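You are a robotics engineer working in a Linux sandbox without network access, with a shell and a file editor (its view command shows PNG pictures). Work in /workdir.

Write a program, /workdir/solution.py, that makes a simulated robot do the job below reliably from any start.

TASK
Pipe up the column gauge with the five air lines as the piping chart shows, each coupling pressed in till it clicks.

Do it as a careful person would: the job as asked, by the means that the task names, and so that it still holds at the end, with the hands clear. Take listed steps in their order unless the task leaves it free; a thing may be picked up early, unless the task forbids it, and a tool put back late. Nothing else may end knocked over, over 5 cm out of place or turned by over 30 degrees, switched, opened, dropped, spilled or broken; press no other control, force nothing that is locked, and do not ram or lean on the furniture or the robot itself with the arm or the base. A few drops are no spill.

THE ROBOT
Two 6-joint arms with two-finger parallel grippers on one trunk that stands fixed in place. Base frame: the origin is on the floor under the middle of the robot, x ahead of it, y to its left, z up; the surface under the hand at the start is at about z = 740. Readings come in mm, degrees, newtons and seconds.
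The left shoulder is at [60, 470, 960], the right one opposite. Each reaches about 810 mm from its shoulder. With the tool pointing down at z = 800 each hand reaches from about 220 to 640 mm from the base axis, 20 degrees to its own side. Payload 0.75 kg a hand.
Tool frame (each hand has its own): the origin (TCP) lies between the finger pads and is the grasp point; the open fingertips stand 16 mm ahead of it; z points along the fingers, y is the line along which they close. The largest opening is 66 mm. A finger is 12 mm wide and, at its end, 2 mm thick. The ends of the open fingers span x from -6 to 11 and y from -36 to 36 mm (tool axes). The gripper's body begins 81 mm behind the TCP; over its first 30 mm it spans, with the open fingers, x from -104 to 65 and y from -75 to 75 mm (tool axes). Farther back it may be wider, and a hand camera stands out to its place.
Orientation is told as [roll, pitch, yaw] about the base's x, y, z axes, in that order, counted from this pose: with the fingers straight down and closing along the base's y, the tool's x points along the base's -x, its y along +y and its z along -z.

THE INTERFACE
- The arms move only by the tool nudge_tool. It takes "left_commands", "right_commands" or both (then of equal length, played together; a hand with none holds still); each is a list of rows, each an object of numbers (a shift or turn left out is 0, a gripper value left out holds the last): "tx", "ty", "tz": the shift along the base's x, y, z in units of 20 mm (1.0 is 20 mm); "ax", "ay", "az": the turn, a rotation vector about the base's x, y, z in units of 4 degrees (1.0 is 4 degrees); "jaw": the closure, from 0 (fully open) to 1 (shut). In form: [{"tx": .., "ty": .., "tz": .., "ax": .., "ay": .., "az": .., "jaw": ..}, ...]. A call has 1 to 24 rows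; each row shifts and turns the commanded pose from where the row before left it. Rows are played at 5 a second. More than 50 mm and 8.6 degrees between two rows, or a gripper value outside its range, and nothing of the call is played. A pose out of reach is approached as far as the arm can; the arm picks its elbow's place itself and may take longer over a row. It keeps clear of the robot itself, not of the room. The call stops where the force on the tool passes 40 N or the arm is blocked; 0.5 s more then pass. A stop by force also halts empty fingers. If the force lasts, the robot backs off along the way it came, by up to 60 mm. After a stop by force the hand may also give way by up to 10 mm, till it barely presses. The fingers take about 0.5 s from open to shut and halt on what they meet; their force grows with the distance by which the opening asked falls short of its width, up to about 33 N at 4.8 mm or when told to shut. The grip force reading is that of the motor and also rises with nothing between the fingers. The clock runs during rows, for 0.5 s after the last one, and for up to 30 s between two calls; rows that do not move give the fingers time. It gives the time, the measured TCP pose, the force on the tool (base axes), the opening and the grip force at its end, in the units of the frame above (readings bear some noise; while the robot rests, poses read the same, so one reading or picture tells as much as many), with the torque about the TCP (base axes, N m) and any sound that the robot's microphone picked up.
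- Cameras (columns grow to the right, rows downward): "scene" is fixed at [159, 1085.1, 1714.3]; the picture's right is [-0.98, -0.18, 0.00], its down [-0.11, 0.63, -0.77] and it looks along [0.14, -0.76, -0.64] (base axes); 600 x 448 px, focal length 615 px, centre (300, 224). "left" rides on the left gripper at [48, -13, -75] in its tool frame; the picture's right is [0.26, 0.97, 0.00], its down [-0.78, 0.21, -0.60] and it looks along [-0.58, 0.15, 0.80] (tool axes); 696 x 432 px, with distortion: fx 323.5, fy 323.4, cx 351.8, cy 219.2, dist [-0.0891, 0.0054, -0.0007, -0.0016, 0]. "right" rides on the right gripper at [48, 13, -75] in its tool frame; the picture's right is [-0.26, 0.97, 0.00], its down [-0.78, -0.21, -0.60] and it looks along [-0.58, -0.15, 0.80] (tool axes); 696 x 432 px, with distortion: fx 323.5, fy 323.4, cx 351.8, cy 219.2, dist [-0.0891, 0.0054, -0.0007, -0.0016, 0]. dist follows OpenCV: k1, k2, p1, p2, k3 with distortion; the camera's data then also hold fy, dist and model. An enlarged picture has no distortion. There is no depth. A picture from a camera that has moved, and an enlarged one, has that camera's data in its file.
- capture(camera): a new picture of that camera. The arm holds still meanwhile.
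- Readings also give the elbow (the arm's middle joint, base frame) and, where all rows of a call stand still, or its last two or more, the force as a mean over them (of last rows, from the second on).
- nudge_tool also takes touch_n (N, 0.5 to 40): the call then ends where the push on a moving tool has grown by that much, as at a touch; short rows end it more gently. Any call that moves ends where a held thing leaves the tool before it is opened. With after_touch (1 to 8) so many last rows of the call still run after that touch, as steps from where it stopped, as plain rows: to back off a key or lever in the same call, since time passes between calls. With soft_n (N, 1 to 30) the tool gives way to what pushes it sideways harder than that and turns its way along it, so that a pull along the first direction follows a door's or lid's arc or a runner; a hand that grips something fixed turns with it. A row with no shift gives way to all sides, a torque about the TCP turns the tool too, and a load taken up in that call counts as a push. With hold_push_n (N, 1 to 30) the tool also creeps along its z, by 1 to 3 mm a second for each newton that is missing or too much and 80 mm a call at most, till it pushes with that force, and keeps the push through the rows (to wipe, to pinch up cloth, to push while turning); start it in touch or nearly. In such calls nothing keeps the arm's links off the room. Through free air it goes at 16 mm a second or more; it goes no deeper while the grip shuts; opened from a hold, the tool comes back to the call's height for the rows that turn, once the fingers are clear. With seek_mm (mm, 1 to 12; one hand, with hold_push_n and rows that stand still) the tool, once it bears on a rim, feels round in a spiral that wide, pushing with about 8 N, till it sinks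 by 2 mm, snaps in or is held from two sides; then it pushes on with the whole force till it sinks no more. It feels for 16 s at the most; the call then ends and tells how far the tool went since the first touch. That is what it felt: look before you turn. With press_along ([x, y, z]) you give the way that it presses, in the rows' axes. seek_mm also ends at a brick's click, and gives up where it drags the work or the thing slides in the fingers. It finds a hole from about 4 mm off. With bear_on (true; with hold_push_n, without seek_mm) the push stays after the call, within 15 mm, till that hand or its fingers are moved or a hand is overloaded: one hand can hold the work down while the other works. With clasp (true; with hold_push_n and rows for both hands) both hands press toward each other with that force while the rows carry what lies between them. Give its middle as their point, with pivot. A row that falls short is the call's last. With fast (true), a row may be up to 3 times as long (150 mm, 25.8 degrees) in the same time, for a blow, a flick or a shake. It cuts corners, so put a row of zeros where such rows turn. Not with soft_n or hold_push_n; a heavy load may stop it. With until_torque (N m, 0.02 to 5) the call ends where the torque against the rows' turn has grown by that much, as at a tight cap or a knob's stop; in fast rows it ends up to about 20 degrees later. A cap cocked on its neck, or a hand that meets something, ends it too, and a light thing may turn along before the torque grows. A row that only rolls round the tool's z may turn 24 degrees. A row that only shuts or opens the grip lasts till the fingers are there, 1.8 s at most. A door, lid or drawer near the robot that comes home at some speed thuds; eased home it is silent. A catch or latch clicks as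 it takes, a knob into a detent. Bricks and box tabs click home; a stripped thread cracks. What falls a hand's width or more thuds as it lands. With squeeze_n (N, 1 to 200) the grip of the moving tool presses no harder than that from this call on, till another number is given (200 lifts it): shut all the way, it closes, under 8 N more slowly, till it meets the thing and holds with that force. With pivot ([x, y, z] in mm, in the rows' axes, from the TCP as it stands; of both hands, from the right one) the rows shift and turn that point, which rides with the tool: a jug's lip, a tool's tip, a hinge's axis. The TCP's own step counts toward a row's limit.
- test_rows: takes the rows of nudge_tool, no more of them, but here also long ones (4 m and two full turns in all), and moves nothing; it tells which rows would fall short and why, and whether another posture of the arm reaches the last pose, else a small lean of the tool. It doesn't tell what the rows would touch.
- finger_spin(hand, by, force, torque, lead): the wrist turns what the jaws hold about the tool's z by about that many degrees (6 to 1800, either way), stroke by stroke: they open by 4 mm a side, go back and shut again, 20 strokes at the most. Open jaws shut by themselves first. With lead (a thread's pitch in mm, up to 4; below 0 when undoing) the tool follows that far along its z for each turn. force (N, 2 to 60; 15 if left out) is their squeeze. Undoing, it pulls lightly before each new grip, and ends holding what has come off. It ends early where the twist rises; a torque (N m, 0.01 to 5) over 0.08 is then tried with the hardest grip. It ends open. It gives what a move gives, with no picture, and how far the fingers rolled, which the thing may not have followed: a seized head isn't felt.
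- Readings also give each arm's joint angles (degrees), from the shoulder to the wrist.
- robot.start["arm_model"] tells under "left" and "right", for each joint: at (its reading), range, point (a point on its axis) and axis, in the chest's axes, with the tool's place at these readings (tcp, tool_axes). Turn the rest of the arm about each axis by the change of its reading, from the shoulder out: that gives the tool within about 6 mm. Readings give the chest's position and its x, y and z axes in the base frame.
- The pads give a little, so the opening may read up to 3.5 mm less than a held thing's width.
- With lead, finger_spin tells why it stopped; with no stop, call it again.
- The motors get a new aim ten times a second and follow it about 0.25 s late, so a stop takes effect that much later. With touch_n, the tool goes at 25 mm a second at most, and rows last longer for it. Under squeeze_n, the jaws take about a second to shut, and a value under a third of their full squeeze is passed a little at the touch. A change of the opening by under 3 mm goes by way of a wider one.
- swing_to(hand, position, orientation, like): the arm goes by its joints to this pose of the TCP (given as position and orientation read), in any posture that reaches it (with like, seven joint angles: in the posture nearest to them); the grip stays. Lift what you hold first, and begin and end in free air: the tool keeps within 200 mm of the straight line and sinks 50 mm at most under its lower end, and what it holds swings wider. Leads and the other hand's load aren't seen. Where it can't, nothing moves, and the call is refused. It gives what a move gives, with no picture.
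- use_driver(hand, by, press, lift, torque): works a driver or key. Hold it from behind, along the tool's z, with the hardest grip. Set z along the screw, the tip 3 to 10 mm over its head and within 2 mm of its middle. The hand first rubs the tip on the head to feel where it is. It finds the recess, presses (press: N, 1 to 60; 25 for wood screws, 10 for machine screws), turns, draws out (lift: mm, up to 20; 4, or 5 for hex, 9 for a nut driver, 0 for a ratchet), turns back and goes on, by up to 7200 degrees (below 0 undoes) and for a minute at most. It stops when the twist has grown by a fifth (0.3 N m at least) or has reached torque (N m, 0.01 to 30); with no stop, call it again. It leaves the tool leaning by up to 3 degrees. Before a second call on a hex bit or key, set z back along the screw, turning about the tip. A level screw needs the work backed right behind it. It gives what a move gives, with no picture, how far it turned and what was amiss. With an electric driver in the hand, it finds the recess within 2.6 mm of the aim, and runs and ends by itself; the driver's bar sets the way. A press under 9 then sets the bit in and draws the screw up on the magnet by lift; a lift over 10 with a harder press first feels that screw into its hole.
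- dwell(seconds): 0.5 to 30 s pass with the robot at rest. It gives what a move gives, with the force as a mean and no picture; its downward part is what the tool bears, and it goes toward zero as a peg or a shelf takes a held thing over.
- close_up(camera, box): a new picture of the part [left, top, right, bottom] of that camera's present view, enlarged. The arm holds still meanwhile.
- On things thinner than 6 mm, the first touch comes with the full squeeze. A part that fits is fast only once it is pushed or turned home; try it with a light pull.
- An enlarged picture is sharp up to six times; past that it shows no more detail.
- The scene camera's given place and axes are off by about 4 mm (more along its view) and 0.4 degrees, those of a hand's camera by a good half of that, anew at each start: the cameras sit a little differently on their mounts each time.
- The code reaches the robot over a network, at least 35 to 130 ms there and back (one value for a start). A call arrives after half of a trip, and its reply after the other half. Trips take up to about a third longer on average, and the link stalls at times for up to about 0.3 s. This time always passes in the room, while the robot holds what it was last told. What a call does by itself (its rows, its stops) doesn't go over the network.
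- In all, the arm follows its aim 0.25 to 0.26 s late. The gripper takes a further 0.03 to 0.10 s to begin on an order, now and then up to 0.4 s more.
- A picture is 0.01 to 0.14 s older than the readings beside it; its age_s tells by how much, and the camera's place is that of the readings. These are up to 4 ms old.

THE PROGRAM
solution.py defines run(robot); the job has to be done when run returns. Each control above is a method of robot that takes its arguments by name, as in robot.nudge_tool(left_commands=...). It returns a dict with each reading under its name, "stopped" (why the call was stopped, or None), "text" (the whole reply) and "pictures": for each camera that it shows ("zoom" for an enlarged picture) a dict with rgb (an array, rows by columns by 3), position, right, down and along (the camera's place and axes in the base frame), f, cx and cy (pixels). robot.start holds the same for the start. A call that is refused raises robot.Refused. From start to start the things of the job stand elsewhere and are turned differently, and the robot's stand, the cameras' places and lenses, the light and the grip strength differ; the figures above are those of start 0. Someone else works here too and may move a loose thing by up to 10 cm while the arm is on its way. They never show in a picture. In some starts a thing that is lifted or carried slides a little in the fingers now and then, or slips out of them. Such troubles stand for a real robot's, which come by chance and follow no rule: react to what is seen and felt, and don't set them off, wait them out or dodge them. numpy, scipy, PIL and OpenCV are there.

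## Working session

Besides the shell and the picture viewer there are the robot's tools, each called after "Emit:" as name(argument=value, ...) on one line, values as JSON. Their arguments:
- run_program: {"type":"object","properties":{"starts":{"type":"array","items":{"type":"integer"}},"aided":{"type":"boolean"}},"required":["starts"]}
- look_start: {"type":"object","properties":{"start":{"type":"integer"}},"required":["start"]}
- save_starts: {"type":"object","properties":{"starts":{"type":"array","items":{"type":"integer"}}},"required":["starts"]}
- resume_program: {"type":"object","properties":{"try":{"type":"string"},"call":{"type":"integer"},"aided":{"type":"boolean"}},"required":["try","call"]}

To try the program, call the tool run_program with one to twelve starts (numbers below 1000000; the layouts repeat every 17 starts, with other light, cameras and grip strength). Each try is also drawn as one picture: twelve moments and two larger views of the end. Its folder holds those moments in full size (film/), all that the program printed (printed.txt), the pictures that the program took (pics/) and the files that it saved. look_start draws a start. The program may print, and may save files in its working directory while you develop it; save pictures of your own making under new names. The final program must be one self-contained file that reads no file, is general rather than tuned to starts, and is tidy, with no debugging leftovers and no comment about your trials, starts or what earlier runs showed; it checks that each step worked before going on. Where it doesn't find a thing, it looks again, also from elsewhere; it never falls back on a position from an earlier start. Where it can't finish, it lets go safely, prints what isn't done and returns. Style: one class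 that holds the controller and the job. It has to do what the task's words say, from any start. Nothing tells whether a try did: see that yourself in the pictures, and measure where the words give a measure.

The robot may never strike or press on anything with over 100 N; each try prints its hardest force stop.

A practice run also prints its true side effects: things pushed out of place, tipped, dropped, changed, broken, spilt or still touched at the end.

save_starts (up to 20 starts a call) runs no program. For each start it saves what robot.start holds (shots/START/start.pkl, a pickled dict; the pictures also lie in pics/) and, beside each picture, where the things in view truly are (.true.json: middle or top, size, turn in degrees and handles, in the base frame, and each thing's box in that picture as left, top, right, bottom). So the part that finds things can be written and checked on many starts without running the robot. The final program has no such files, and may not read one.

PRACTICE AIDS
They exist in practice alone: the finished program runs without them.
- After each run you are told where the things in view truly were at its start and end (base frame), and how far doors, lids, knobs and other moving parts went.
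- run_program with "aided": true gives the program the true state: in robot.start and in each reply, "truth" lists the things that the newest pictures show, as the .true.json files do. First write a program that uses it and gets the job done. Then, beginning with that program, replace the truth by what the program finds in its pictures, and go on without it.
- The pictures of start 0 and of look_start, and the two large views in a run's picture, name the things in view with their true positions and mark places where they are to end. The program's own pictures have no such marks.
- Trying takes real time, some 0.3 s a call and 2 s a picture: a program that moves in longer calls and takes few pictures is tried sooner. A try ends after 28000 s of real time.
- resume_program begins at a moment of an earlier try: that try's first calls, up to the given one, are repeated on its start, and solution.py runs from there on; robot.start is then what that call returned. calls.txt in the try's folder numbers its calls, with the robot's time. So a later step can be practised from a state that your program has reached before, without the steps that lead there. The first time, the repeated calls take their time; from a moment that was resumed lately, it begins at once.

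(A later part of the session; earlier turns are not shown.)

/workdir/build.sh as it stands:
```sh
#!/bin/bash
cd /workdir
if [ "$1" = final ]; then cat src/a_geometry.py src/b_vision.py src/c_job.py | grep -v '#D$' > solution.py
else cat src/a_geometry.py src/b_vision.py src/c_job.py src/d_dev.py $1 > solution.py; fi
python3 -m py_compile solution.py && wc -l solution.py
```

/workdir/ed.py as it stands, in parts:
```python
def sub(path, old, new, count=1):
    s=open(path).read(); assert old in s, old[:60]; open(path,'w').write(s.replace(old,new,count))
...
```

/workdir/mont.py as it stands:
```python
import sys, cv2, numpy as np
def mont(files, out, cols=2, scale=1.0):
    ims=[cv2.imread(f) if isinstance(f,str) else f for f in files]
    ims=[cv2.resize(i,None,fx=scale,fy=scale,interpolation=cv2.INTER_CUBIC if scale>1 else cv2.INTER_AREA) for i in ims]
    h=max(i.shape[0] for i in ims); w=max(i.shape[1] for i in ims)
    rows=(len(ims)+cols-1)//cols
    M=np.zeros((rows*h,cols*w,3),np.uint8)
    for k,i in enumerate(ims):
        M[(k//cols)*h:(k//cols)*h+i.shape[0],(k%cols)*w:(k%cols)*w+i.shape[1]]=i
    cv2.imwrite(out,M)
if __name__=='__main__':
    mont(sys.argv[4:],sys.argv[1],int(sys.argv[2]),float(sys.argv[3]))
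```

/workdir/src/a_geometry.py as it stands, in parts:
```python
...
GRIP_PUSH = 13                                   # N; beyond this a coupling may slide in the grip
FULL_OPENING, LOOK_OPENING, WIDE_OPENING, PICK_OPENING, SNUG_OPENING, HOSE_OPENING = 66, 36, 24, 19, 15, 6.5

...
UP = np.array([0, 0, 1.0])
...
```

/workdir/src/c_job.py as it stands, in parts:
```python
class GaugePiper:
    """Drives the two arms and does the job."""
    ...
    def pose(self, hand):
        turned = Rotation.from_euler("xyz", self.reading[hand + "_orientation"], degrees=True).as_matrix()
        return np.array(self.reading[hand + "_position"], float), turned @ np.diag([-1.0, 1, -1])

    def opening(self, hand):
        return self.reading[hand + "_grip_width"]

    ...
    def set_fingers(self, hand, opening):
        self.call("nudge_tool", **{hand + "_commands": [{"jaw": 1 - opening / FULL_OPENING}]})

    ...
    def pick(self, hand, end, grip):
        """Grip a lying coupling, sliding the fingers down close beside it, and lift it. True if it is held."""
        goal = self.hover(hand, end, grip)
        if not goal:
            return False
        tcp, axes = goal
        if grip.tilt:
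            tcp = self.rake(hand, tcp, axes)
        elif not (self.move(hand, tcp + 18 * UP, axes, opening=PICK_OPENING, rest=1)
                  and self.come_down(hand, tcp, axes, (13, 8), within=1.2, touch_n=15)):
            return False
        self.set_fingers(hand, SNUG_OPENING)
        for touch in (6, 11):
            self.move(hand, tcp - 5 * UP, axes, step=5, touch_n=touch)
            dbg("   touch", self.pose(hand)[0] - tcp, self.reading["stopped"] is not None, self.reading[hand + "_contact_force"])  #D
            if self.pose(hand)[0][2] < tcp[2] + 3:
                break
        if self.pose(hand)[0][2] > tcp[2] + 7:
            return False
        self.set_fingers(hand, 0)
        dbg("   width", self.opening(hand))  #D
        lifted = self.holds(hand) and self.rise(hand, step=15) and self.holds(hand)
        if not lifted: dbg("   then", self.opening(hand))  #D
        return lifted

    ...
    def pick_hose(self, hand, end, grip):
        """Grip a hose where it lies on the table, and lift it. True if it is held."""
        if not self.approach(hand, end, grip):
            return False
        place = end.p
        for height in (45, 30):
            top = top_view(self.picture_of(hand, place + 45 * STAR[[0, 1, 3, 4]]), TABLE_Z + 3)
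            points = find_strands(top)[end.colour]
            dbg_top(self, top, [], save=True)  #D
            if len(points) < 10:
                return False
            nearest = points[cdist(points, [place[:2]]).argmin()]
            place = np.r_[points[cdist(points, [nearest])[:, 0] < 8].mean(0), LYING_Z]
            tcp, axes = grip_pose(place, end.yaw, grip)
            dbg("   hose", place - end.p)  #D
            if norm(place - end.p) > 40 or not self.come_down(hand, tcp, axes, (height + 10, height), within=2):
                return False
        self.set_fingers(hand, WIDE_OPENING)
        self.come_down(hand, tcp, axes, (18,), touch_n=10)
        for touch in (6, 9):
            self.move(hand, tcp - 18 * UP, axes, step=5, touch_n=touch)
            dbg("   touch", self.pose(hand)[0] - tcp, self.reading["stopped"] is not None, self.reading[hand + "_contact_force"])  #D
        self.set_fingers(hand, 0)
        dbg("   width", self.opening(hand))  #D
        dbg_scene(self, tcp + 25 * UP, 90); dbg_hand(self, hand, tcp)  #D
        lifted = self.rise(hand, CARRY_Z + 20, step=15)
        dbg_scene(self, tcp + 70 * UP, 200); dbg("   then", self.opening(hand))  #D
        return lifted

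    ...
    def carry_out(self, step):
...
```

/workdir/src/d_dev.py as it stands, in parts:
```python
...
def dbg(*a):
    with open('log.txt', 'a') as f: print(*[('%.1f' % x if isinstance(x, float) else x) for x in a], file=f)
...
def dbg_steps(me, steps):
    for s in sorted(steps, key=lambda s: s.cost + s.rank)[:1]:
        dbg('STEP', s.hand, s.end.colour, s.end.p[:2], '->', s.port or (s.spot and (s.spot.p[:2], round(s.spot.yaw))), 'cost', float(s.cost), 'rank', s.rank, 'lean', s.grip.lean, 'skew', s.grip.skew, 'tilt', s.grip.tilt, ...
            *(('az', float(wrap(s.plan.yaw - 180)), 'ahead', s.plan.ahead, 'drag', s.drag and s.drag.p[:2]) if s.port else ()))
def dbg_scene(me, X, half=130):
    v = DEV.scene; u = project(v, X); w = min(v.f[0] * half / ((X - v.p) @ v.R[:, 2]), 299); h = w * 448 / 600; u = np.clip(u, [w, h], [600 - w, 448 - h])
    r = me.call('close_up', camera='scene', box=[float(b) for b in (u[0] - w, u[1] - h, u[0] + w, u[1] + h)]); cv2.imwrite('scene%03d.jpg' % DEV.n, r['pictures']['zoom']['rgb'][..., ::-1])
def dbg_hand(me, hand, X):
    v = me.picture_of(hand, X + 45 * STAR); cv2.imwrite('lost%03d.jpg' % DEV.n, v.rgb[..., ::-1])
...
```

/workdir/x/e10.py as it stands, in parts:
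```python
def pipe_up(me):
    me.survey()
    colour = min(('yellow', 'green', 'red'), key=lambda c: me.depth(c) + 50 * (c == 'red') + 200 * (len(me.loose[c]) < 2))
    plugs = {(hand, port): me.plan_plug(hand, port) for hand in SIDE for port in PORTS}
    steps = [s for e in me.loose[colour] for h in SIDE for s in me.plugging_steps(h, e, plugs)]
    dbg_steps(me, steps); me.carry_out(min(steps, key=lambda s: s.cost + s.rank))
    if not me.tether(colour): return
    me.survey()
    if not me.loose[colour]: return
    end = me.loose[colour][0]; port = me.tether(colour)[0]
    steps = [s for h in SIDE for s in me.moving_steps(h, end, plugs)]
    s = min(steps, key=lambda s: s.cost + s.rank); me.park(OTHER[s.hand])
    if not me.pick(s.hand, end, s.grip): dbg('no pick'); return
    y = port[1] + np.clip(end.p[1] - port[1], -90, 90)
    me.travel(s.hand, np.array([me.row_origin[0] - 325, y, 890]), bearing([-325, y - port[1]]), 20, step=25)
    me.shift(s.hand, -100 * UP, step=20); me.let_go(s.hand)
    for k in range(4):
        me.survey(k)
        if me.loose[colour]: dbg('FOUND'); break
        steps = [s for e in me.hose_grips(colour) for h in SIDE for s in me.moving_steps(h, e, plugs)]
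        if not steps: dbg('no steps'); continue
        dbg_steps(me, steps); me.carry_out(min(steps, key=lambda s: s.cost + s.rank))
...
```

```bash
cd /workdir; sed -n 252,318p src/c_job.py; ls runs | tail -20; ls runs/033_*210*/ | head -80
```

```text
                    end.score *= 1 - 0.3 * ramp(norm((end.p - top.eye)[:2]), 250, 500)
                    found.append(end)
        self.loose = {colour: [] for colour in CHART}
        for end in sorted(found, key=lambda end: -end.score * 0.5**len(self.misses_at(end))):
            x, y, _ = self.from_row(end.p)
            if (TABLE_FRONT - 20 < x < BLOCK_FRONT + 10 and abs(y - 20) < 600
                    and len(self.loose[end.colour]) < len(self.free_ports(end.colour))
                    and all(norm(end.p - other.p) > (35 if other.colour == end.colour else 9) for other in self.ends())):
                self.loose[end.colour].append(end)
        self.read_hoses(whole)
        dbg_survey(self, whole, tops)  #D

    def read_hoses(self, whole):
        """Follow each unfinished line, and see which lies on which and how much room each coupling has."""
        courses = {}
        for colour in filter(self.free_ports, CHART):
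            tips = [self.port(port)[:2] for port in CHART[colour] if port in self.seated]
            tips = hose_tips(whole, colour, tips + [(end.p - 17 * level(end.yaw))[:2] for end in self.loose[colour]])
            if len(tips) == 2:
                courses[colour] = trace_hose(whole, colour, tips)
        self.crossings = find_crossings(whole, courses, self.loose)
        self.courses = {colour: course + whole.corner for colour, course in courses.items()}
        self.strands = find_strands(whole)
        for colour, course in self.courses.items():
            self.strands[colour] = self.strands[colour][cdist(self.strands[colour], course).min(1) < 7]
        if "black" not in courses:
            self.strands["black"] = np.zeros((0, 2))
        for end in self.ends():
            body = end.p[:2] + patch(range(-20, 10, 2), (-6, -2, 2, 6)) @ turn([0, 0, -end.yaw])[:2, :2]
            self.strands[end.colour] = np.r_[self.strands[end.colour], body]
        for end in self.ends():
            end.clearance = clearance(self.strands, end.colour, end.p, end.yaw)

    def ends(self):
        return [end for ends in self.loose.values() for end in ends]

    def misses_at(self, end):
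        """The hands that have failed to take this coupling where it lies."""
        return [hand for colour, p, hand in self.missed_grips if colour == end.colour and norm(p - end.p) < 30]

    # ------------------------------------------------------------------------------------------ planning

    def port(self, name):
        return self.row_origin + PORTS[name] * self.row_axes[:, 1]

    def from_row(self, points):
        return (points - self.row_origin) @ self.row_axes

    def collides(self, tcp, axes):
        """Whether the hand would meet the blocks, a seated coupling or what stands behind the ports."""
        if self.row_origin is None:
            return False
        x, y, z = self.from_row(tcp + HAND @ axes.T).T
        tops = np.select([x > 70, x > 32, x > BLOCK_FRONT - 6], [250, 75, 2], -np.inf)
        tops[(np.abs(y - 30) > 430) & (x < 70)] = -np.inf
        for port in self.seated:
            tops[np.hypot(x, y - PORTS[port]) < 20] = 34
        return bool(np.any(z < tops))

    def plan_grip(self, hand, centre, yaw, lean=GRIP_LEAN, skews=(0, 6, -6, 12, -12, 17, -17), tilt=0):
        """How this hand can grip a lying coupling, or None."""
        for skew in skews:
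            grip = SimpleNamespace(skew=skew, lean=lean, tilt=tilt)
            tcp, axes = grip_pose(centre, yaw, grip)
            low, high = posture(hand, tcp, axes), posture(hand, tcp + 90 * UP, axes)
            if (low and high and low.twist < 166 and abs(low.spin - high.spin) < 50
                    and not self.collides(tcp - 0.9 * tilt * self.row_axes[:, 0], axes)):
029_start104
029_start2
030_start204
030_start205
030_start206
030_start207
030_start208
030_start209
030_start210
030_start211
030_start212
030_start213
030_start214
030_start215
033_start204
033_start205
033_start207
033_start208
033_start210
033_start215
calls.txt
film
film.png
fit002.jpg
fit004.jpg
fit023.jpg
fit025.jpg
fit028.jpg
fit035.jpg
fit045.jpg
fit047.jpg
fit050.jpg
fit089.jpg
fit093.jpg
log.txt
lost119.jpg
lost122.jpg
lost131.jpg
map019.jpg
map086.jpg
map116.jpg
map150.jpg
map162.jpg
pics
printed.txt
scene072.jpg
scene130.jpg
scene133.jpg
solution.py
state019.pkl
state086.pkl
state116.pkl
state150.pkl
state162.pkl
```

```bash
cd /workdir; for s in 205 207 210; do echo == $s; awk '/FOUND|STEP|SURVEY|hose|STOP|HEARD|then|width|touch|travel|RESULT|FAILED/' runs/033_start$s/log.txt | cut -c1-190 | tail -32; tail -12 runs/033_start$s/printed.txt | cut -c1-250; done
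```

```text
== 205
   touch [-1.6 -0.2 -0.1] True [-0.1, 0.0, -0.2]
   width 12.7
SURVEY call 85 t=94 real 180 bla(331,167,-88 s1.00 c30 e10) bla(377,506,89 s1.00 c30 e9) blu(288,189,103 s0.99 c30 e10) blu(354,-171,-81 s0.99 c30 e7) yel(397,-235,-96 s0.92 c30 e3) red(355,
   touch [-0.9 -1.1 -1.2] True [-2.7, -0.6, 2.4]
   width 12.8
SURVEY call 115 t=129 real 255 bla(378,504,89 s1.00 c30 e7) bla(331,168,-88 s0.97 c30 e10) blu(356,-174,-81 s0.99 c30 e3) blu(288,190,102 s0.98 c30 e11) red(355,22,-107 s1.00 c30 e11) red(45
STEP left yellow [291.2  79.1] -> (array([ 404.4, -250.4]), -80) cost 137.0 rank 40.0 lean 0 skew 0 tilt 0 tail 242
   hose [  6.5 -26.5   0. ]
   hose [  5.9 -21.9   0. ]
   touch [-0.1  0.5  1.1] True [-1.6, 2.5, 5.2]
   touch [ 0.9 -1.1  0.7] True [-0.4, -0.2, 6.2]
   width 0.3
   then 0.3
   STOP call 144 stopped in row 11 (left hand): the force on the tool passed its limit at 40 N (the readings are from after the
   STOP call 149 stopped in row 3 (left hand): the force on the tool passed its limit at 40 N (the readings are from after the 
SURVEY call 153 t=172 real 347 bla(335,158,-99 s0.47 c30 e0) blu(356,-183,-87 s0.95 c30 e1) red(335,18,-116 s0.97 c14 e0) gre(341,444,94 s1.00 c30 e11) gre(401,-96,-91 s0.98 c30 e1) bla>gre 
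STEP left yellow [314.2 271.1] -> (array([ 369.3, -210.5]), -86) cost 84.3 rank 55.0 lean 0 skew 0 tilt 0 tail 217
   hose [-16.  -45.1   0. ]
  PICK FAILED
SURVEY call 169 t=187 real 376 bla(373,507,89 s1.00 c30 e11) bla(326,173,-89 s0.99 c30 e17) blu(286,186,105 s0.98 c30 e16) blu(344,-184,-87 s0.93 c30 e13) red(446,432,83 s1.00 c30 e12) red(3
STEP left yellow [292.2 227.1] -> (array([ 369.3, -210.5]), -86) cost 84.7 rank 15.0 lean 0 skew 0 tilt 0 tail 235
   hose [-0.6  1.   0. ]
   hose [-0.4 -2.6  0. ]
   touch [-1.   0.8 -1.5] True [1.2, -0.4, 0.9]
   touch [-0.9  0.8 -1.5] True [-0.3, 0.4, 2.5]
   width 0.1
   then 0.1
   HEARD call 190 pop
SURVEY call 206 t=229 real 457 bla(379,505,89 s1.00 c30 e8) bla(332,168,-93 s0.50 c26 e10) blu(358,-178,-87 s0.99 c30 e7) blu(293,178,102 s0.94 c30 e7) yel(356,157,42 s0.97 c17 e8) red(453,4
FOUND
SURVEY call 218 t=242 real 492 bla(377,504,89 s1.00 c30 e7) bla(328,170,-94 s0.47 c24 e14) blu(289,182,101 s0.99 c30 e12) blu(352,-176,-87 s0.98 c30 e11) yel(352,161,41 s1.00 c16 e11) red(44
RESULT 1 misses 1 0
Not done: the black line is not in port BLOW or A.
Not done: the blue line is not in port B or AIR.
Not done: the yellow line is not in port RING.
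Not done: the red line is not in port 2 or BORE.
Not done: the green line is not in port 3 or WIDTH.
RESULT 1 misses 1 0
== 207
SURVEY call 19 t=10 real 31 bla(456,398,64 s0.99 c30 e4) bla(375,66,-92 s0.95 c30 e4) blu(367,-418,-109 s1.00 c30 e8) blu(481,-74,79 s0.94 c22 e5) yel(496,-432,-92 s1.00 c30 e10) yel(519,123
STEP right yellow [ 495.6 -432.2] -> RING cost 16.3 rank 17.9 lean 33 skew 0 tilt 0 tail 0 az -20.4 ahead 130 drag [ 340.6 -567.5]
   touch [-0.4  0.7  2.1] True [-1.0, 0.9, 6.4]
   width 12.7
SURVEY call 115 t=124 real 339 bla(455,396,64 s1.00 c30 e2) bla(373,63,-92 s0.98 c30 e2) blu(369,-429,-108 s1.00 c30 e4) blu(483,-75,75 s0.95 c19 e4) yel(454,-72,91 s0.97 c9 e5) red(390,-232
   touch [0.4 0.1 2.2] True [-0.6, -0.2, 3.1]
   width 12.7
SURVEY call 148 t=162 real 413 bla(455,397,64 s1.00 c30 e3) bla(374,65,-92 s0.94 c30 e3) blu(369,-416,-108 s1.00 c30 e9) blu(483,-75,75 s0.95 c30 e4) red(390,-230,-107 s0.99 c30 e7) red(431,
STEP right yellow [ 337.8 -306.3] -> (array([484.5,  -8.5]), 75) cost 79.1 rank 0.0 lean 0 skew 0 tilt 0 tail 190
   hose [ -0.1 -10.6   0. ]
   hose [ -0. -10.   0.]
   touch [-0.6  0.1 -0.8] True [-0.8, -0.5, 4.1]
   touch [-0.3  0.3 -0.9] True [-0.7, 0.3, 7.5]
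   width 0.1
   then 0.1
   STOP call 179 stopped in row 3 (right hand): the arm was blocked; the commanded pose is now the measured one
SURVEY call 183 t=201 real 482 bla(374,63,-92 s1.00 c30 e2) bla(454,396,65 s0.99 c30 e1) blu(484,-80,79 s1.00 c30 e2) blu(372,-425,-107 s1.00 c30 e0) yel(451,-299,-102 s0.30 c18 e118) red(39
FOUND
   STOP call 185 stopped in row 7 (right hand): the held thing left the tool; the commanded pose is now the measured one
   HEARD call 185 thud
   travel False [4.7 7.8 3.7] [ 0.  -0.6  1.2] [11.1, -21.0, 0.0, 106.8, -0.1, 93.7, 9.8]
SURVEY call 195 t=214 real 517 bla(455,397,64 s1.00 c30 e3) bla(373,63,-92 s0.98 c30 e2) blu(484,-72,79 s0.95 c30 e5) blu(370,-418,-107 s0.53 c1 e5) red(393,-227,-112 s0.96 c30 e6) red(429,1
RESULT 1 misses 0 0
Not done: the black line is not in port BLOW or A.
Not done: the blue line is not in port B or AIR.
Not done: the yellow line is not in port 1.
Not done: the red line is not in port 2 or BORE.
Not done: the green line is not in port 3 or WIDTH.
RESULT 1 misses 0 0
== 210
SURVEY call 19 t=10 real 35 bla(364,145,-74 s0.96 c30 e4) bla(339,487,82 s0.89 c30 e4) blu(541,-134,47 s1.00 c30 e7) blu(364,-448,-109 s0.96 c30 e8) yel(495,283,86 s1.00 c30 e3) yel(454,-281
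STEP right green [ 438.9 -150.9] -> WIDTH cost 50.5 rank 20.6 lean 33 skew 12 tilt 0 tail 0 az -19.6 ahead 130 drag [ 350.9 -459.8]
   touch [-1.3  0.8 -1. ] False [-4.1, -3.8, 4.5]
   width 12.5
SURVEY call 86 t=97 real 248 bla(341,484,93 s0.99 c30 e1) bla(364,145,-75 s0.92 c30 e4) blu(541,-134,47 s0.98 c30 e7) blu(364,-448,-109 s0.96 c30 e8) yel(494,281,86 s1.00 c30 e2) yel(452,-27
   touch [-1.7 -0.   1.4] True [-1.3, -0.7, 4.5]
   width 12.6
SURVEY call 116 t=131 real 322 bla(364,144,-74 s0.92 c30 e3) bla(339,488,82 s0.90 c30 e4) blu(535,-130,46 s1.00 c30 e6) blu(359,-435,-110 s0.98 c30 e15) yel(495,282,86 s1.00 c30 e2) yel(446,
STEP right green [ 341.8 -239.2] -> (array([453.1, -19.1]), 85) cost 84.6 rank 0.0 lean 0 skew 0 tilt 0 tail 189
   hose [-3.1 -3.2  0. ]
   hose [-3.4 -3.6  0. ]
   touch [-0.7 -0.5 -1.3] True [1.4, -0.7, 6.0]
   touch [-0.7 -0.4 -1.3] True [-0.2, -0.5, 7.0]
   width 0.1
   then 0.1
   STOP call 146 stopped in row 3 (right hand): the force on the tool passed its limit at 40 N (the readings are from after the
SURVEY call 150 t=168 real 383 blu(528,-131,46 s1.00 c9 e6) blu(363,-444,-110 s0.92 c30 e8) yel(491,284,86 s1.00 c30 e5) yel(451,-278,-96 s1.00 c10 e5) red(405,240,89 s1.00 c30 e5) red(391,-
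FOUND
   HEARD call 152 pop
SURVEY call 162 t=180 real 418 bla(364,141,-73 s0.94 c30 e3) bla(339,486,82 s0.87 c30 e3) blu(526,-151,49 s1.00 c30 e4) blu(336,-452,-112 s0.97 c30 e9) yel(495,282,86 s1.00 c30 e2) yel(452,-
RESULT 1 misses 0 0
Not done: the black line is not in port BLOW or A.
Not done: the blue line is not in port B or AIR.
Not done: the yellow line is not in port 1 or RING.
Not done: the red line is not in port 2 or BORE.
Not done: the green line is not in port 3.
RESULT 1 misses 0 0
```

```bash
cd /workdir; r=runs/033_start210; python3 mont.py v/m.jpg 2 1 $r/scene130.jpg $r/lost131.jpg $r/scene133.jpg $r/lost122.jpg; python3 mont.py v/m2.jpg 1 1 $r/map116.jpg $r/map150.jpg $r/map162.jpg; sed -n 115,165p $r/calls.txt | cut -c1-200
```

```text
115 131.7 s close_up
116 131.8 s close_up
117 135.9 s nudge_tool
118 138.3 s nudge_tool
119 138.4 s close_up
120 139.8 s nudge_tool
121 140.6 s nudge_tool
122 140.7 s close_up
123 141.5 s nudge_tool
124 142.2 s nudge_tool
125 143.2 s nudge_tool
126 144.2 s nudge_tool
127 146.1 s nudge_tool
128 147.4 s nudge_tool
129 148.3 s nudge_tool
130 148.4 s close_up
131 148.5 s close_up
132 150.9 s nudge_tool
133 150.9 s close_up
134 153.9 s nudge_tool
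135 155.5 s nudge_tool
136 157.8 s nudge_tool
137 158.8 s nudge_tool
138 160.2 s nudge_tool
139 161.2 s nudge_tool
140 162.2 s nudge_tool
141 166.4 s nudge_tool
142 166.4 s close_up
143 166.5 s close_up
144 166.6 s close_up
145 166.7 s close_up
146 168.0 s nudge_tool
147 168.0 s close_up
148 168.1 s close_up
149 168.2 s close_up
150 168.3 s close_up
151 172.2 s nudge_tool
152 175.0 s nudge_tool
153 177.7 s nudge_tool
154 177.7 s close_up
155 177.8 s close_up
156 177.9 s close_up
157 177.9 s close_up
158 180.2 s nudge_tool
159 180.2 s close_up
160 180.3 s close_up
161 180.4 s close_up
162 180.4 s close_up
```

View /workdir/v/m.jpg

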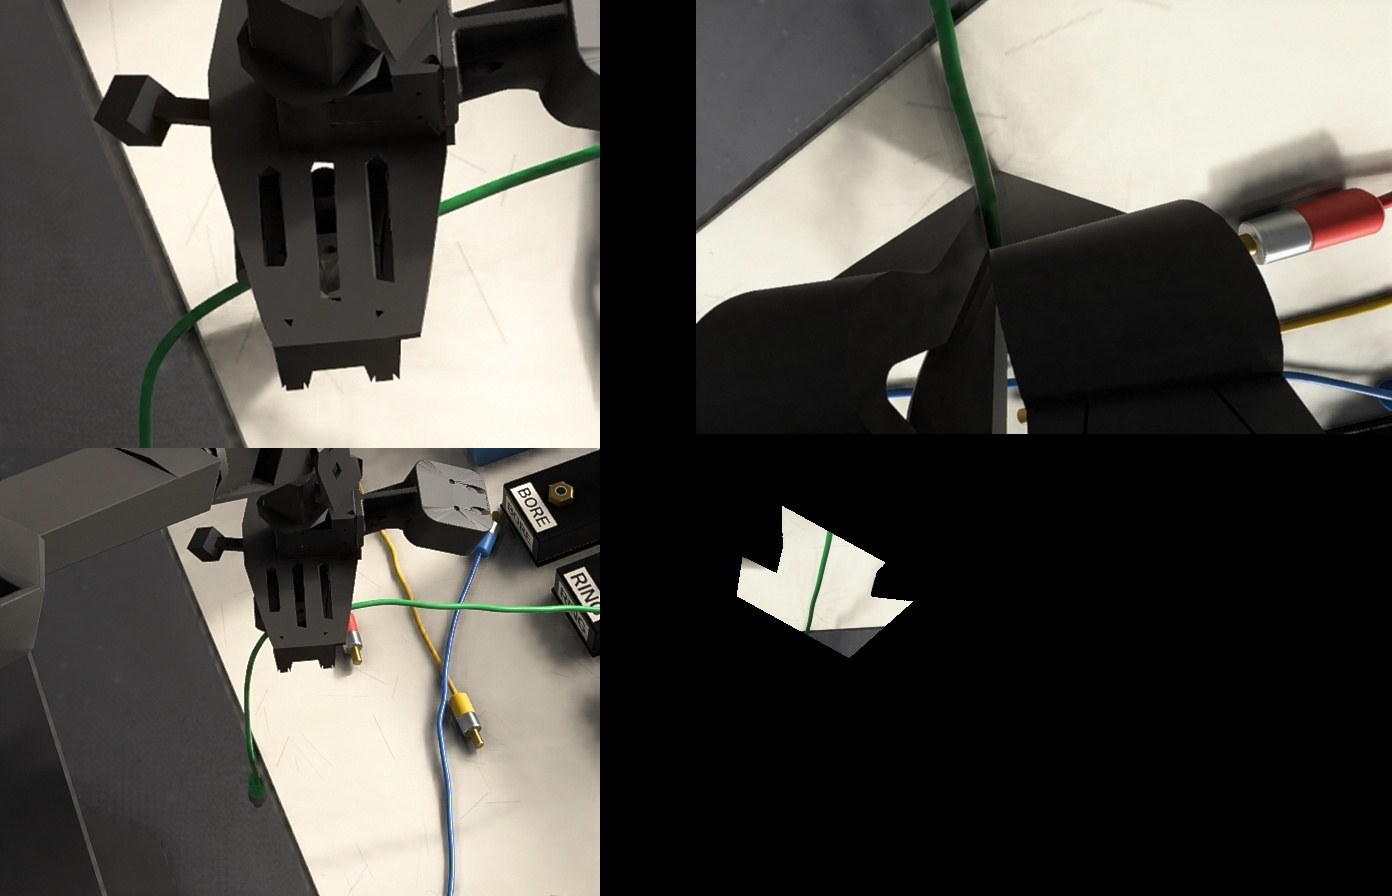

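View /workdir/v/m2.jpg

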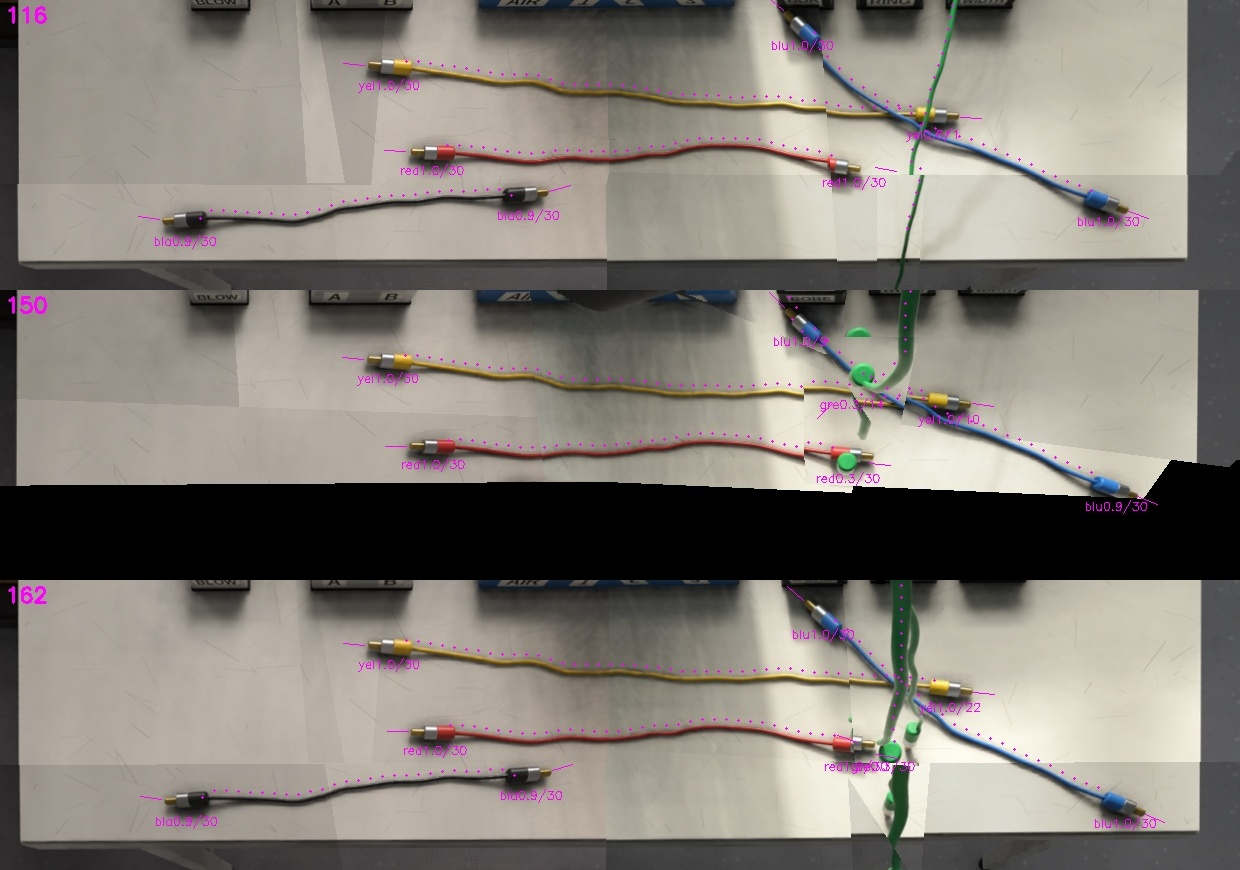

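View /workdir/runs/033_start210/film.png

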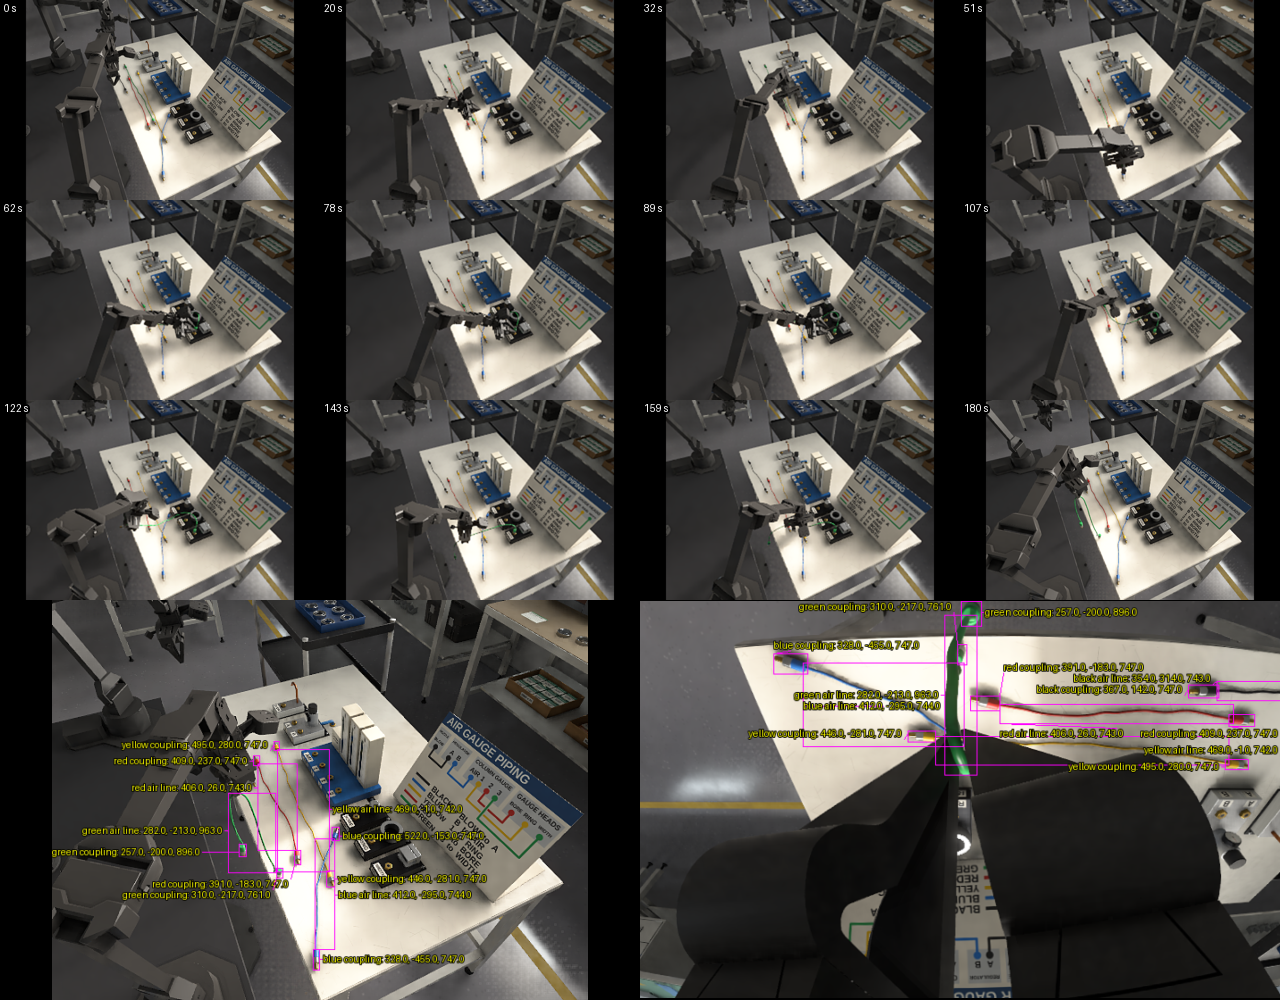

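```bash
cd /workdir; grep -l "pop" runs/0[2-3]*/log.txt; cat ed.py; cat > /tmp/p.py <<'EOF'
from ed import *
sub(A, "FULL_OPENING, LOOK_OPENING, WIDE_OPENING, PICK_OPENING, SNUG_OPENING, HOSE_OPENING = 66, 36, 24, 19, 15, 6.5",
"""FULL_OPENING, LOOK_OPENING, WIDE_OPENING, PICK_OPENING, SNUG_OPENING = 66, 36, 24, 19, 15
HOSE_OPENING, PINCH_OPENING = 6.5, 3             # astride a hose, and holding it lightly enough to let it go again""")
sub(C, """        self.set_fingers(hand, 0)
        dbg("   width", self.opening(hand))  #D
        dbg_scene(self, tcp + 25 * UP, 90); dbg_hand(self, hand, tcp)  #D
""", """        self.set_fingers(hand, HOSE_OPENING + 1)
        self.set_fingers(hand, PINCH_OPENING)
        dbg("   width", self.opening(hand), self.reading[hand + "_grasp_force"])  #D
        dbg_hand(self, hand, tcp)  #D
""")
sub(C, """dbg_scene(self, tcp + 70 * UP, 200); dbg("   then", self.opening(hand))  #D""", """dbg_scene(self, tcp + 70 * UP, 200); dbg("   then", self.opening(hand), self.reading[hand + "_grasp_force"])  #D""")
EOF
python3 /tmp/p.py 2>&1 || (cp /tmp/p.py ./p_tmp.py; python3 p_tmp.py; rm p_tmp.py); grep -n "PINCH" src/*
```

```text
runs/033_start205/log.txt
runs/033_start210/log.txt
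def sub(path, old, new, count=1):
    s=open(path).read(); assert old in s, old[:60]; open(path,'w').write(s.replace(old,new,count))
def between(path, a, b, new):
    s=open(path).read(); i=s.index(a); j=s.index(b,i); open(path,'w').write(s[:i]+new+s[j:])
A,B,C,D='src/a_geometry.py','src/b_vision.py','src/c_job.py','src/d_dev.py'
src/a_geometry.py:45:HOSE_OPENING, PINCH_OPENING = 6.5, 3             # astride a hose, and holding it lightly enough to let it go again
src/c_job.py:613:        self.set_fingers(hand, PINCH_OPENING)
```

```bash
cd /workdir; python3 - <<'EOF'
s=open('x/e10.py').read()
s=s.replace("""        dbg_steps(me, steps); me.carry_out(min(steps, key=lambda s: s.cost + s.rank))
GaugePiper""","""        dbg_steps(me, steps); st = min(steps, key=lambda s: s.cost + s.rank); me.carry_out(st)
        dbg_hand(me, st.hand, me.pose(st.hand)[0]); dbg_scene(me, me.pose(st.hand)[0], 250)
GaugePiper""")
s+="""
_init = GaugePiper.__init__
def init(me, robot):
    global PINCH_OPENING
    _init(me, robot)
    PINCH_OPENING = (2, 3, 3.7)[int(abs(robot.start['left_position'][0]) * 10) % 3]; dbg('PINCH', PINCH_OPENING)
GaugePiper.__init__ = init
"""
open('x/e11.py','w').write(s)
EOF
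./build.sh x/e11.py; python3 mont.py v/m.jpg 3 0.75 $(for s in 204 205 207 208 210 215; do ls runs/033_start$s/scene*.jpg | head -1; done)
```

```text
1713 solution.py
```

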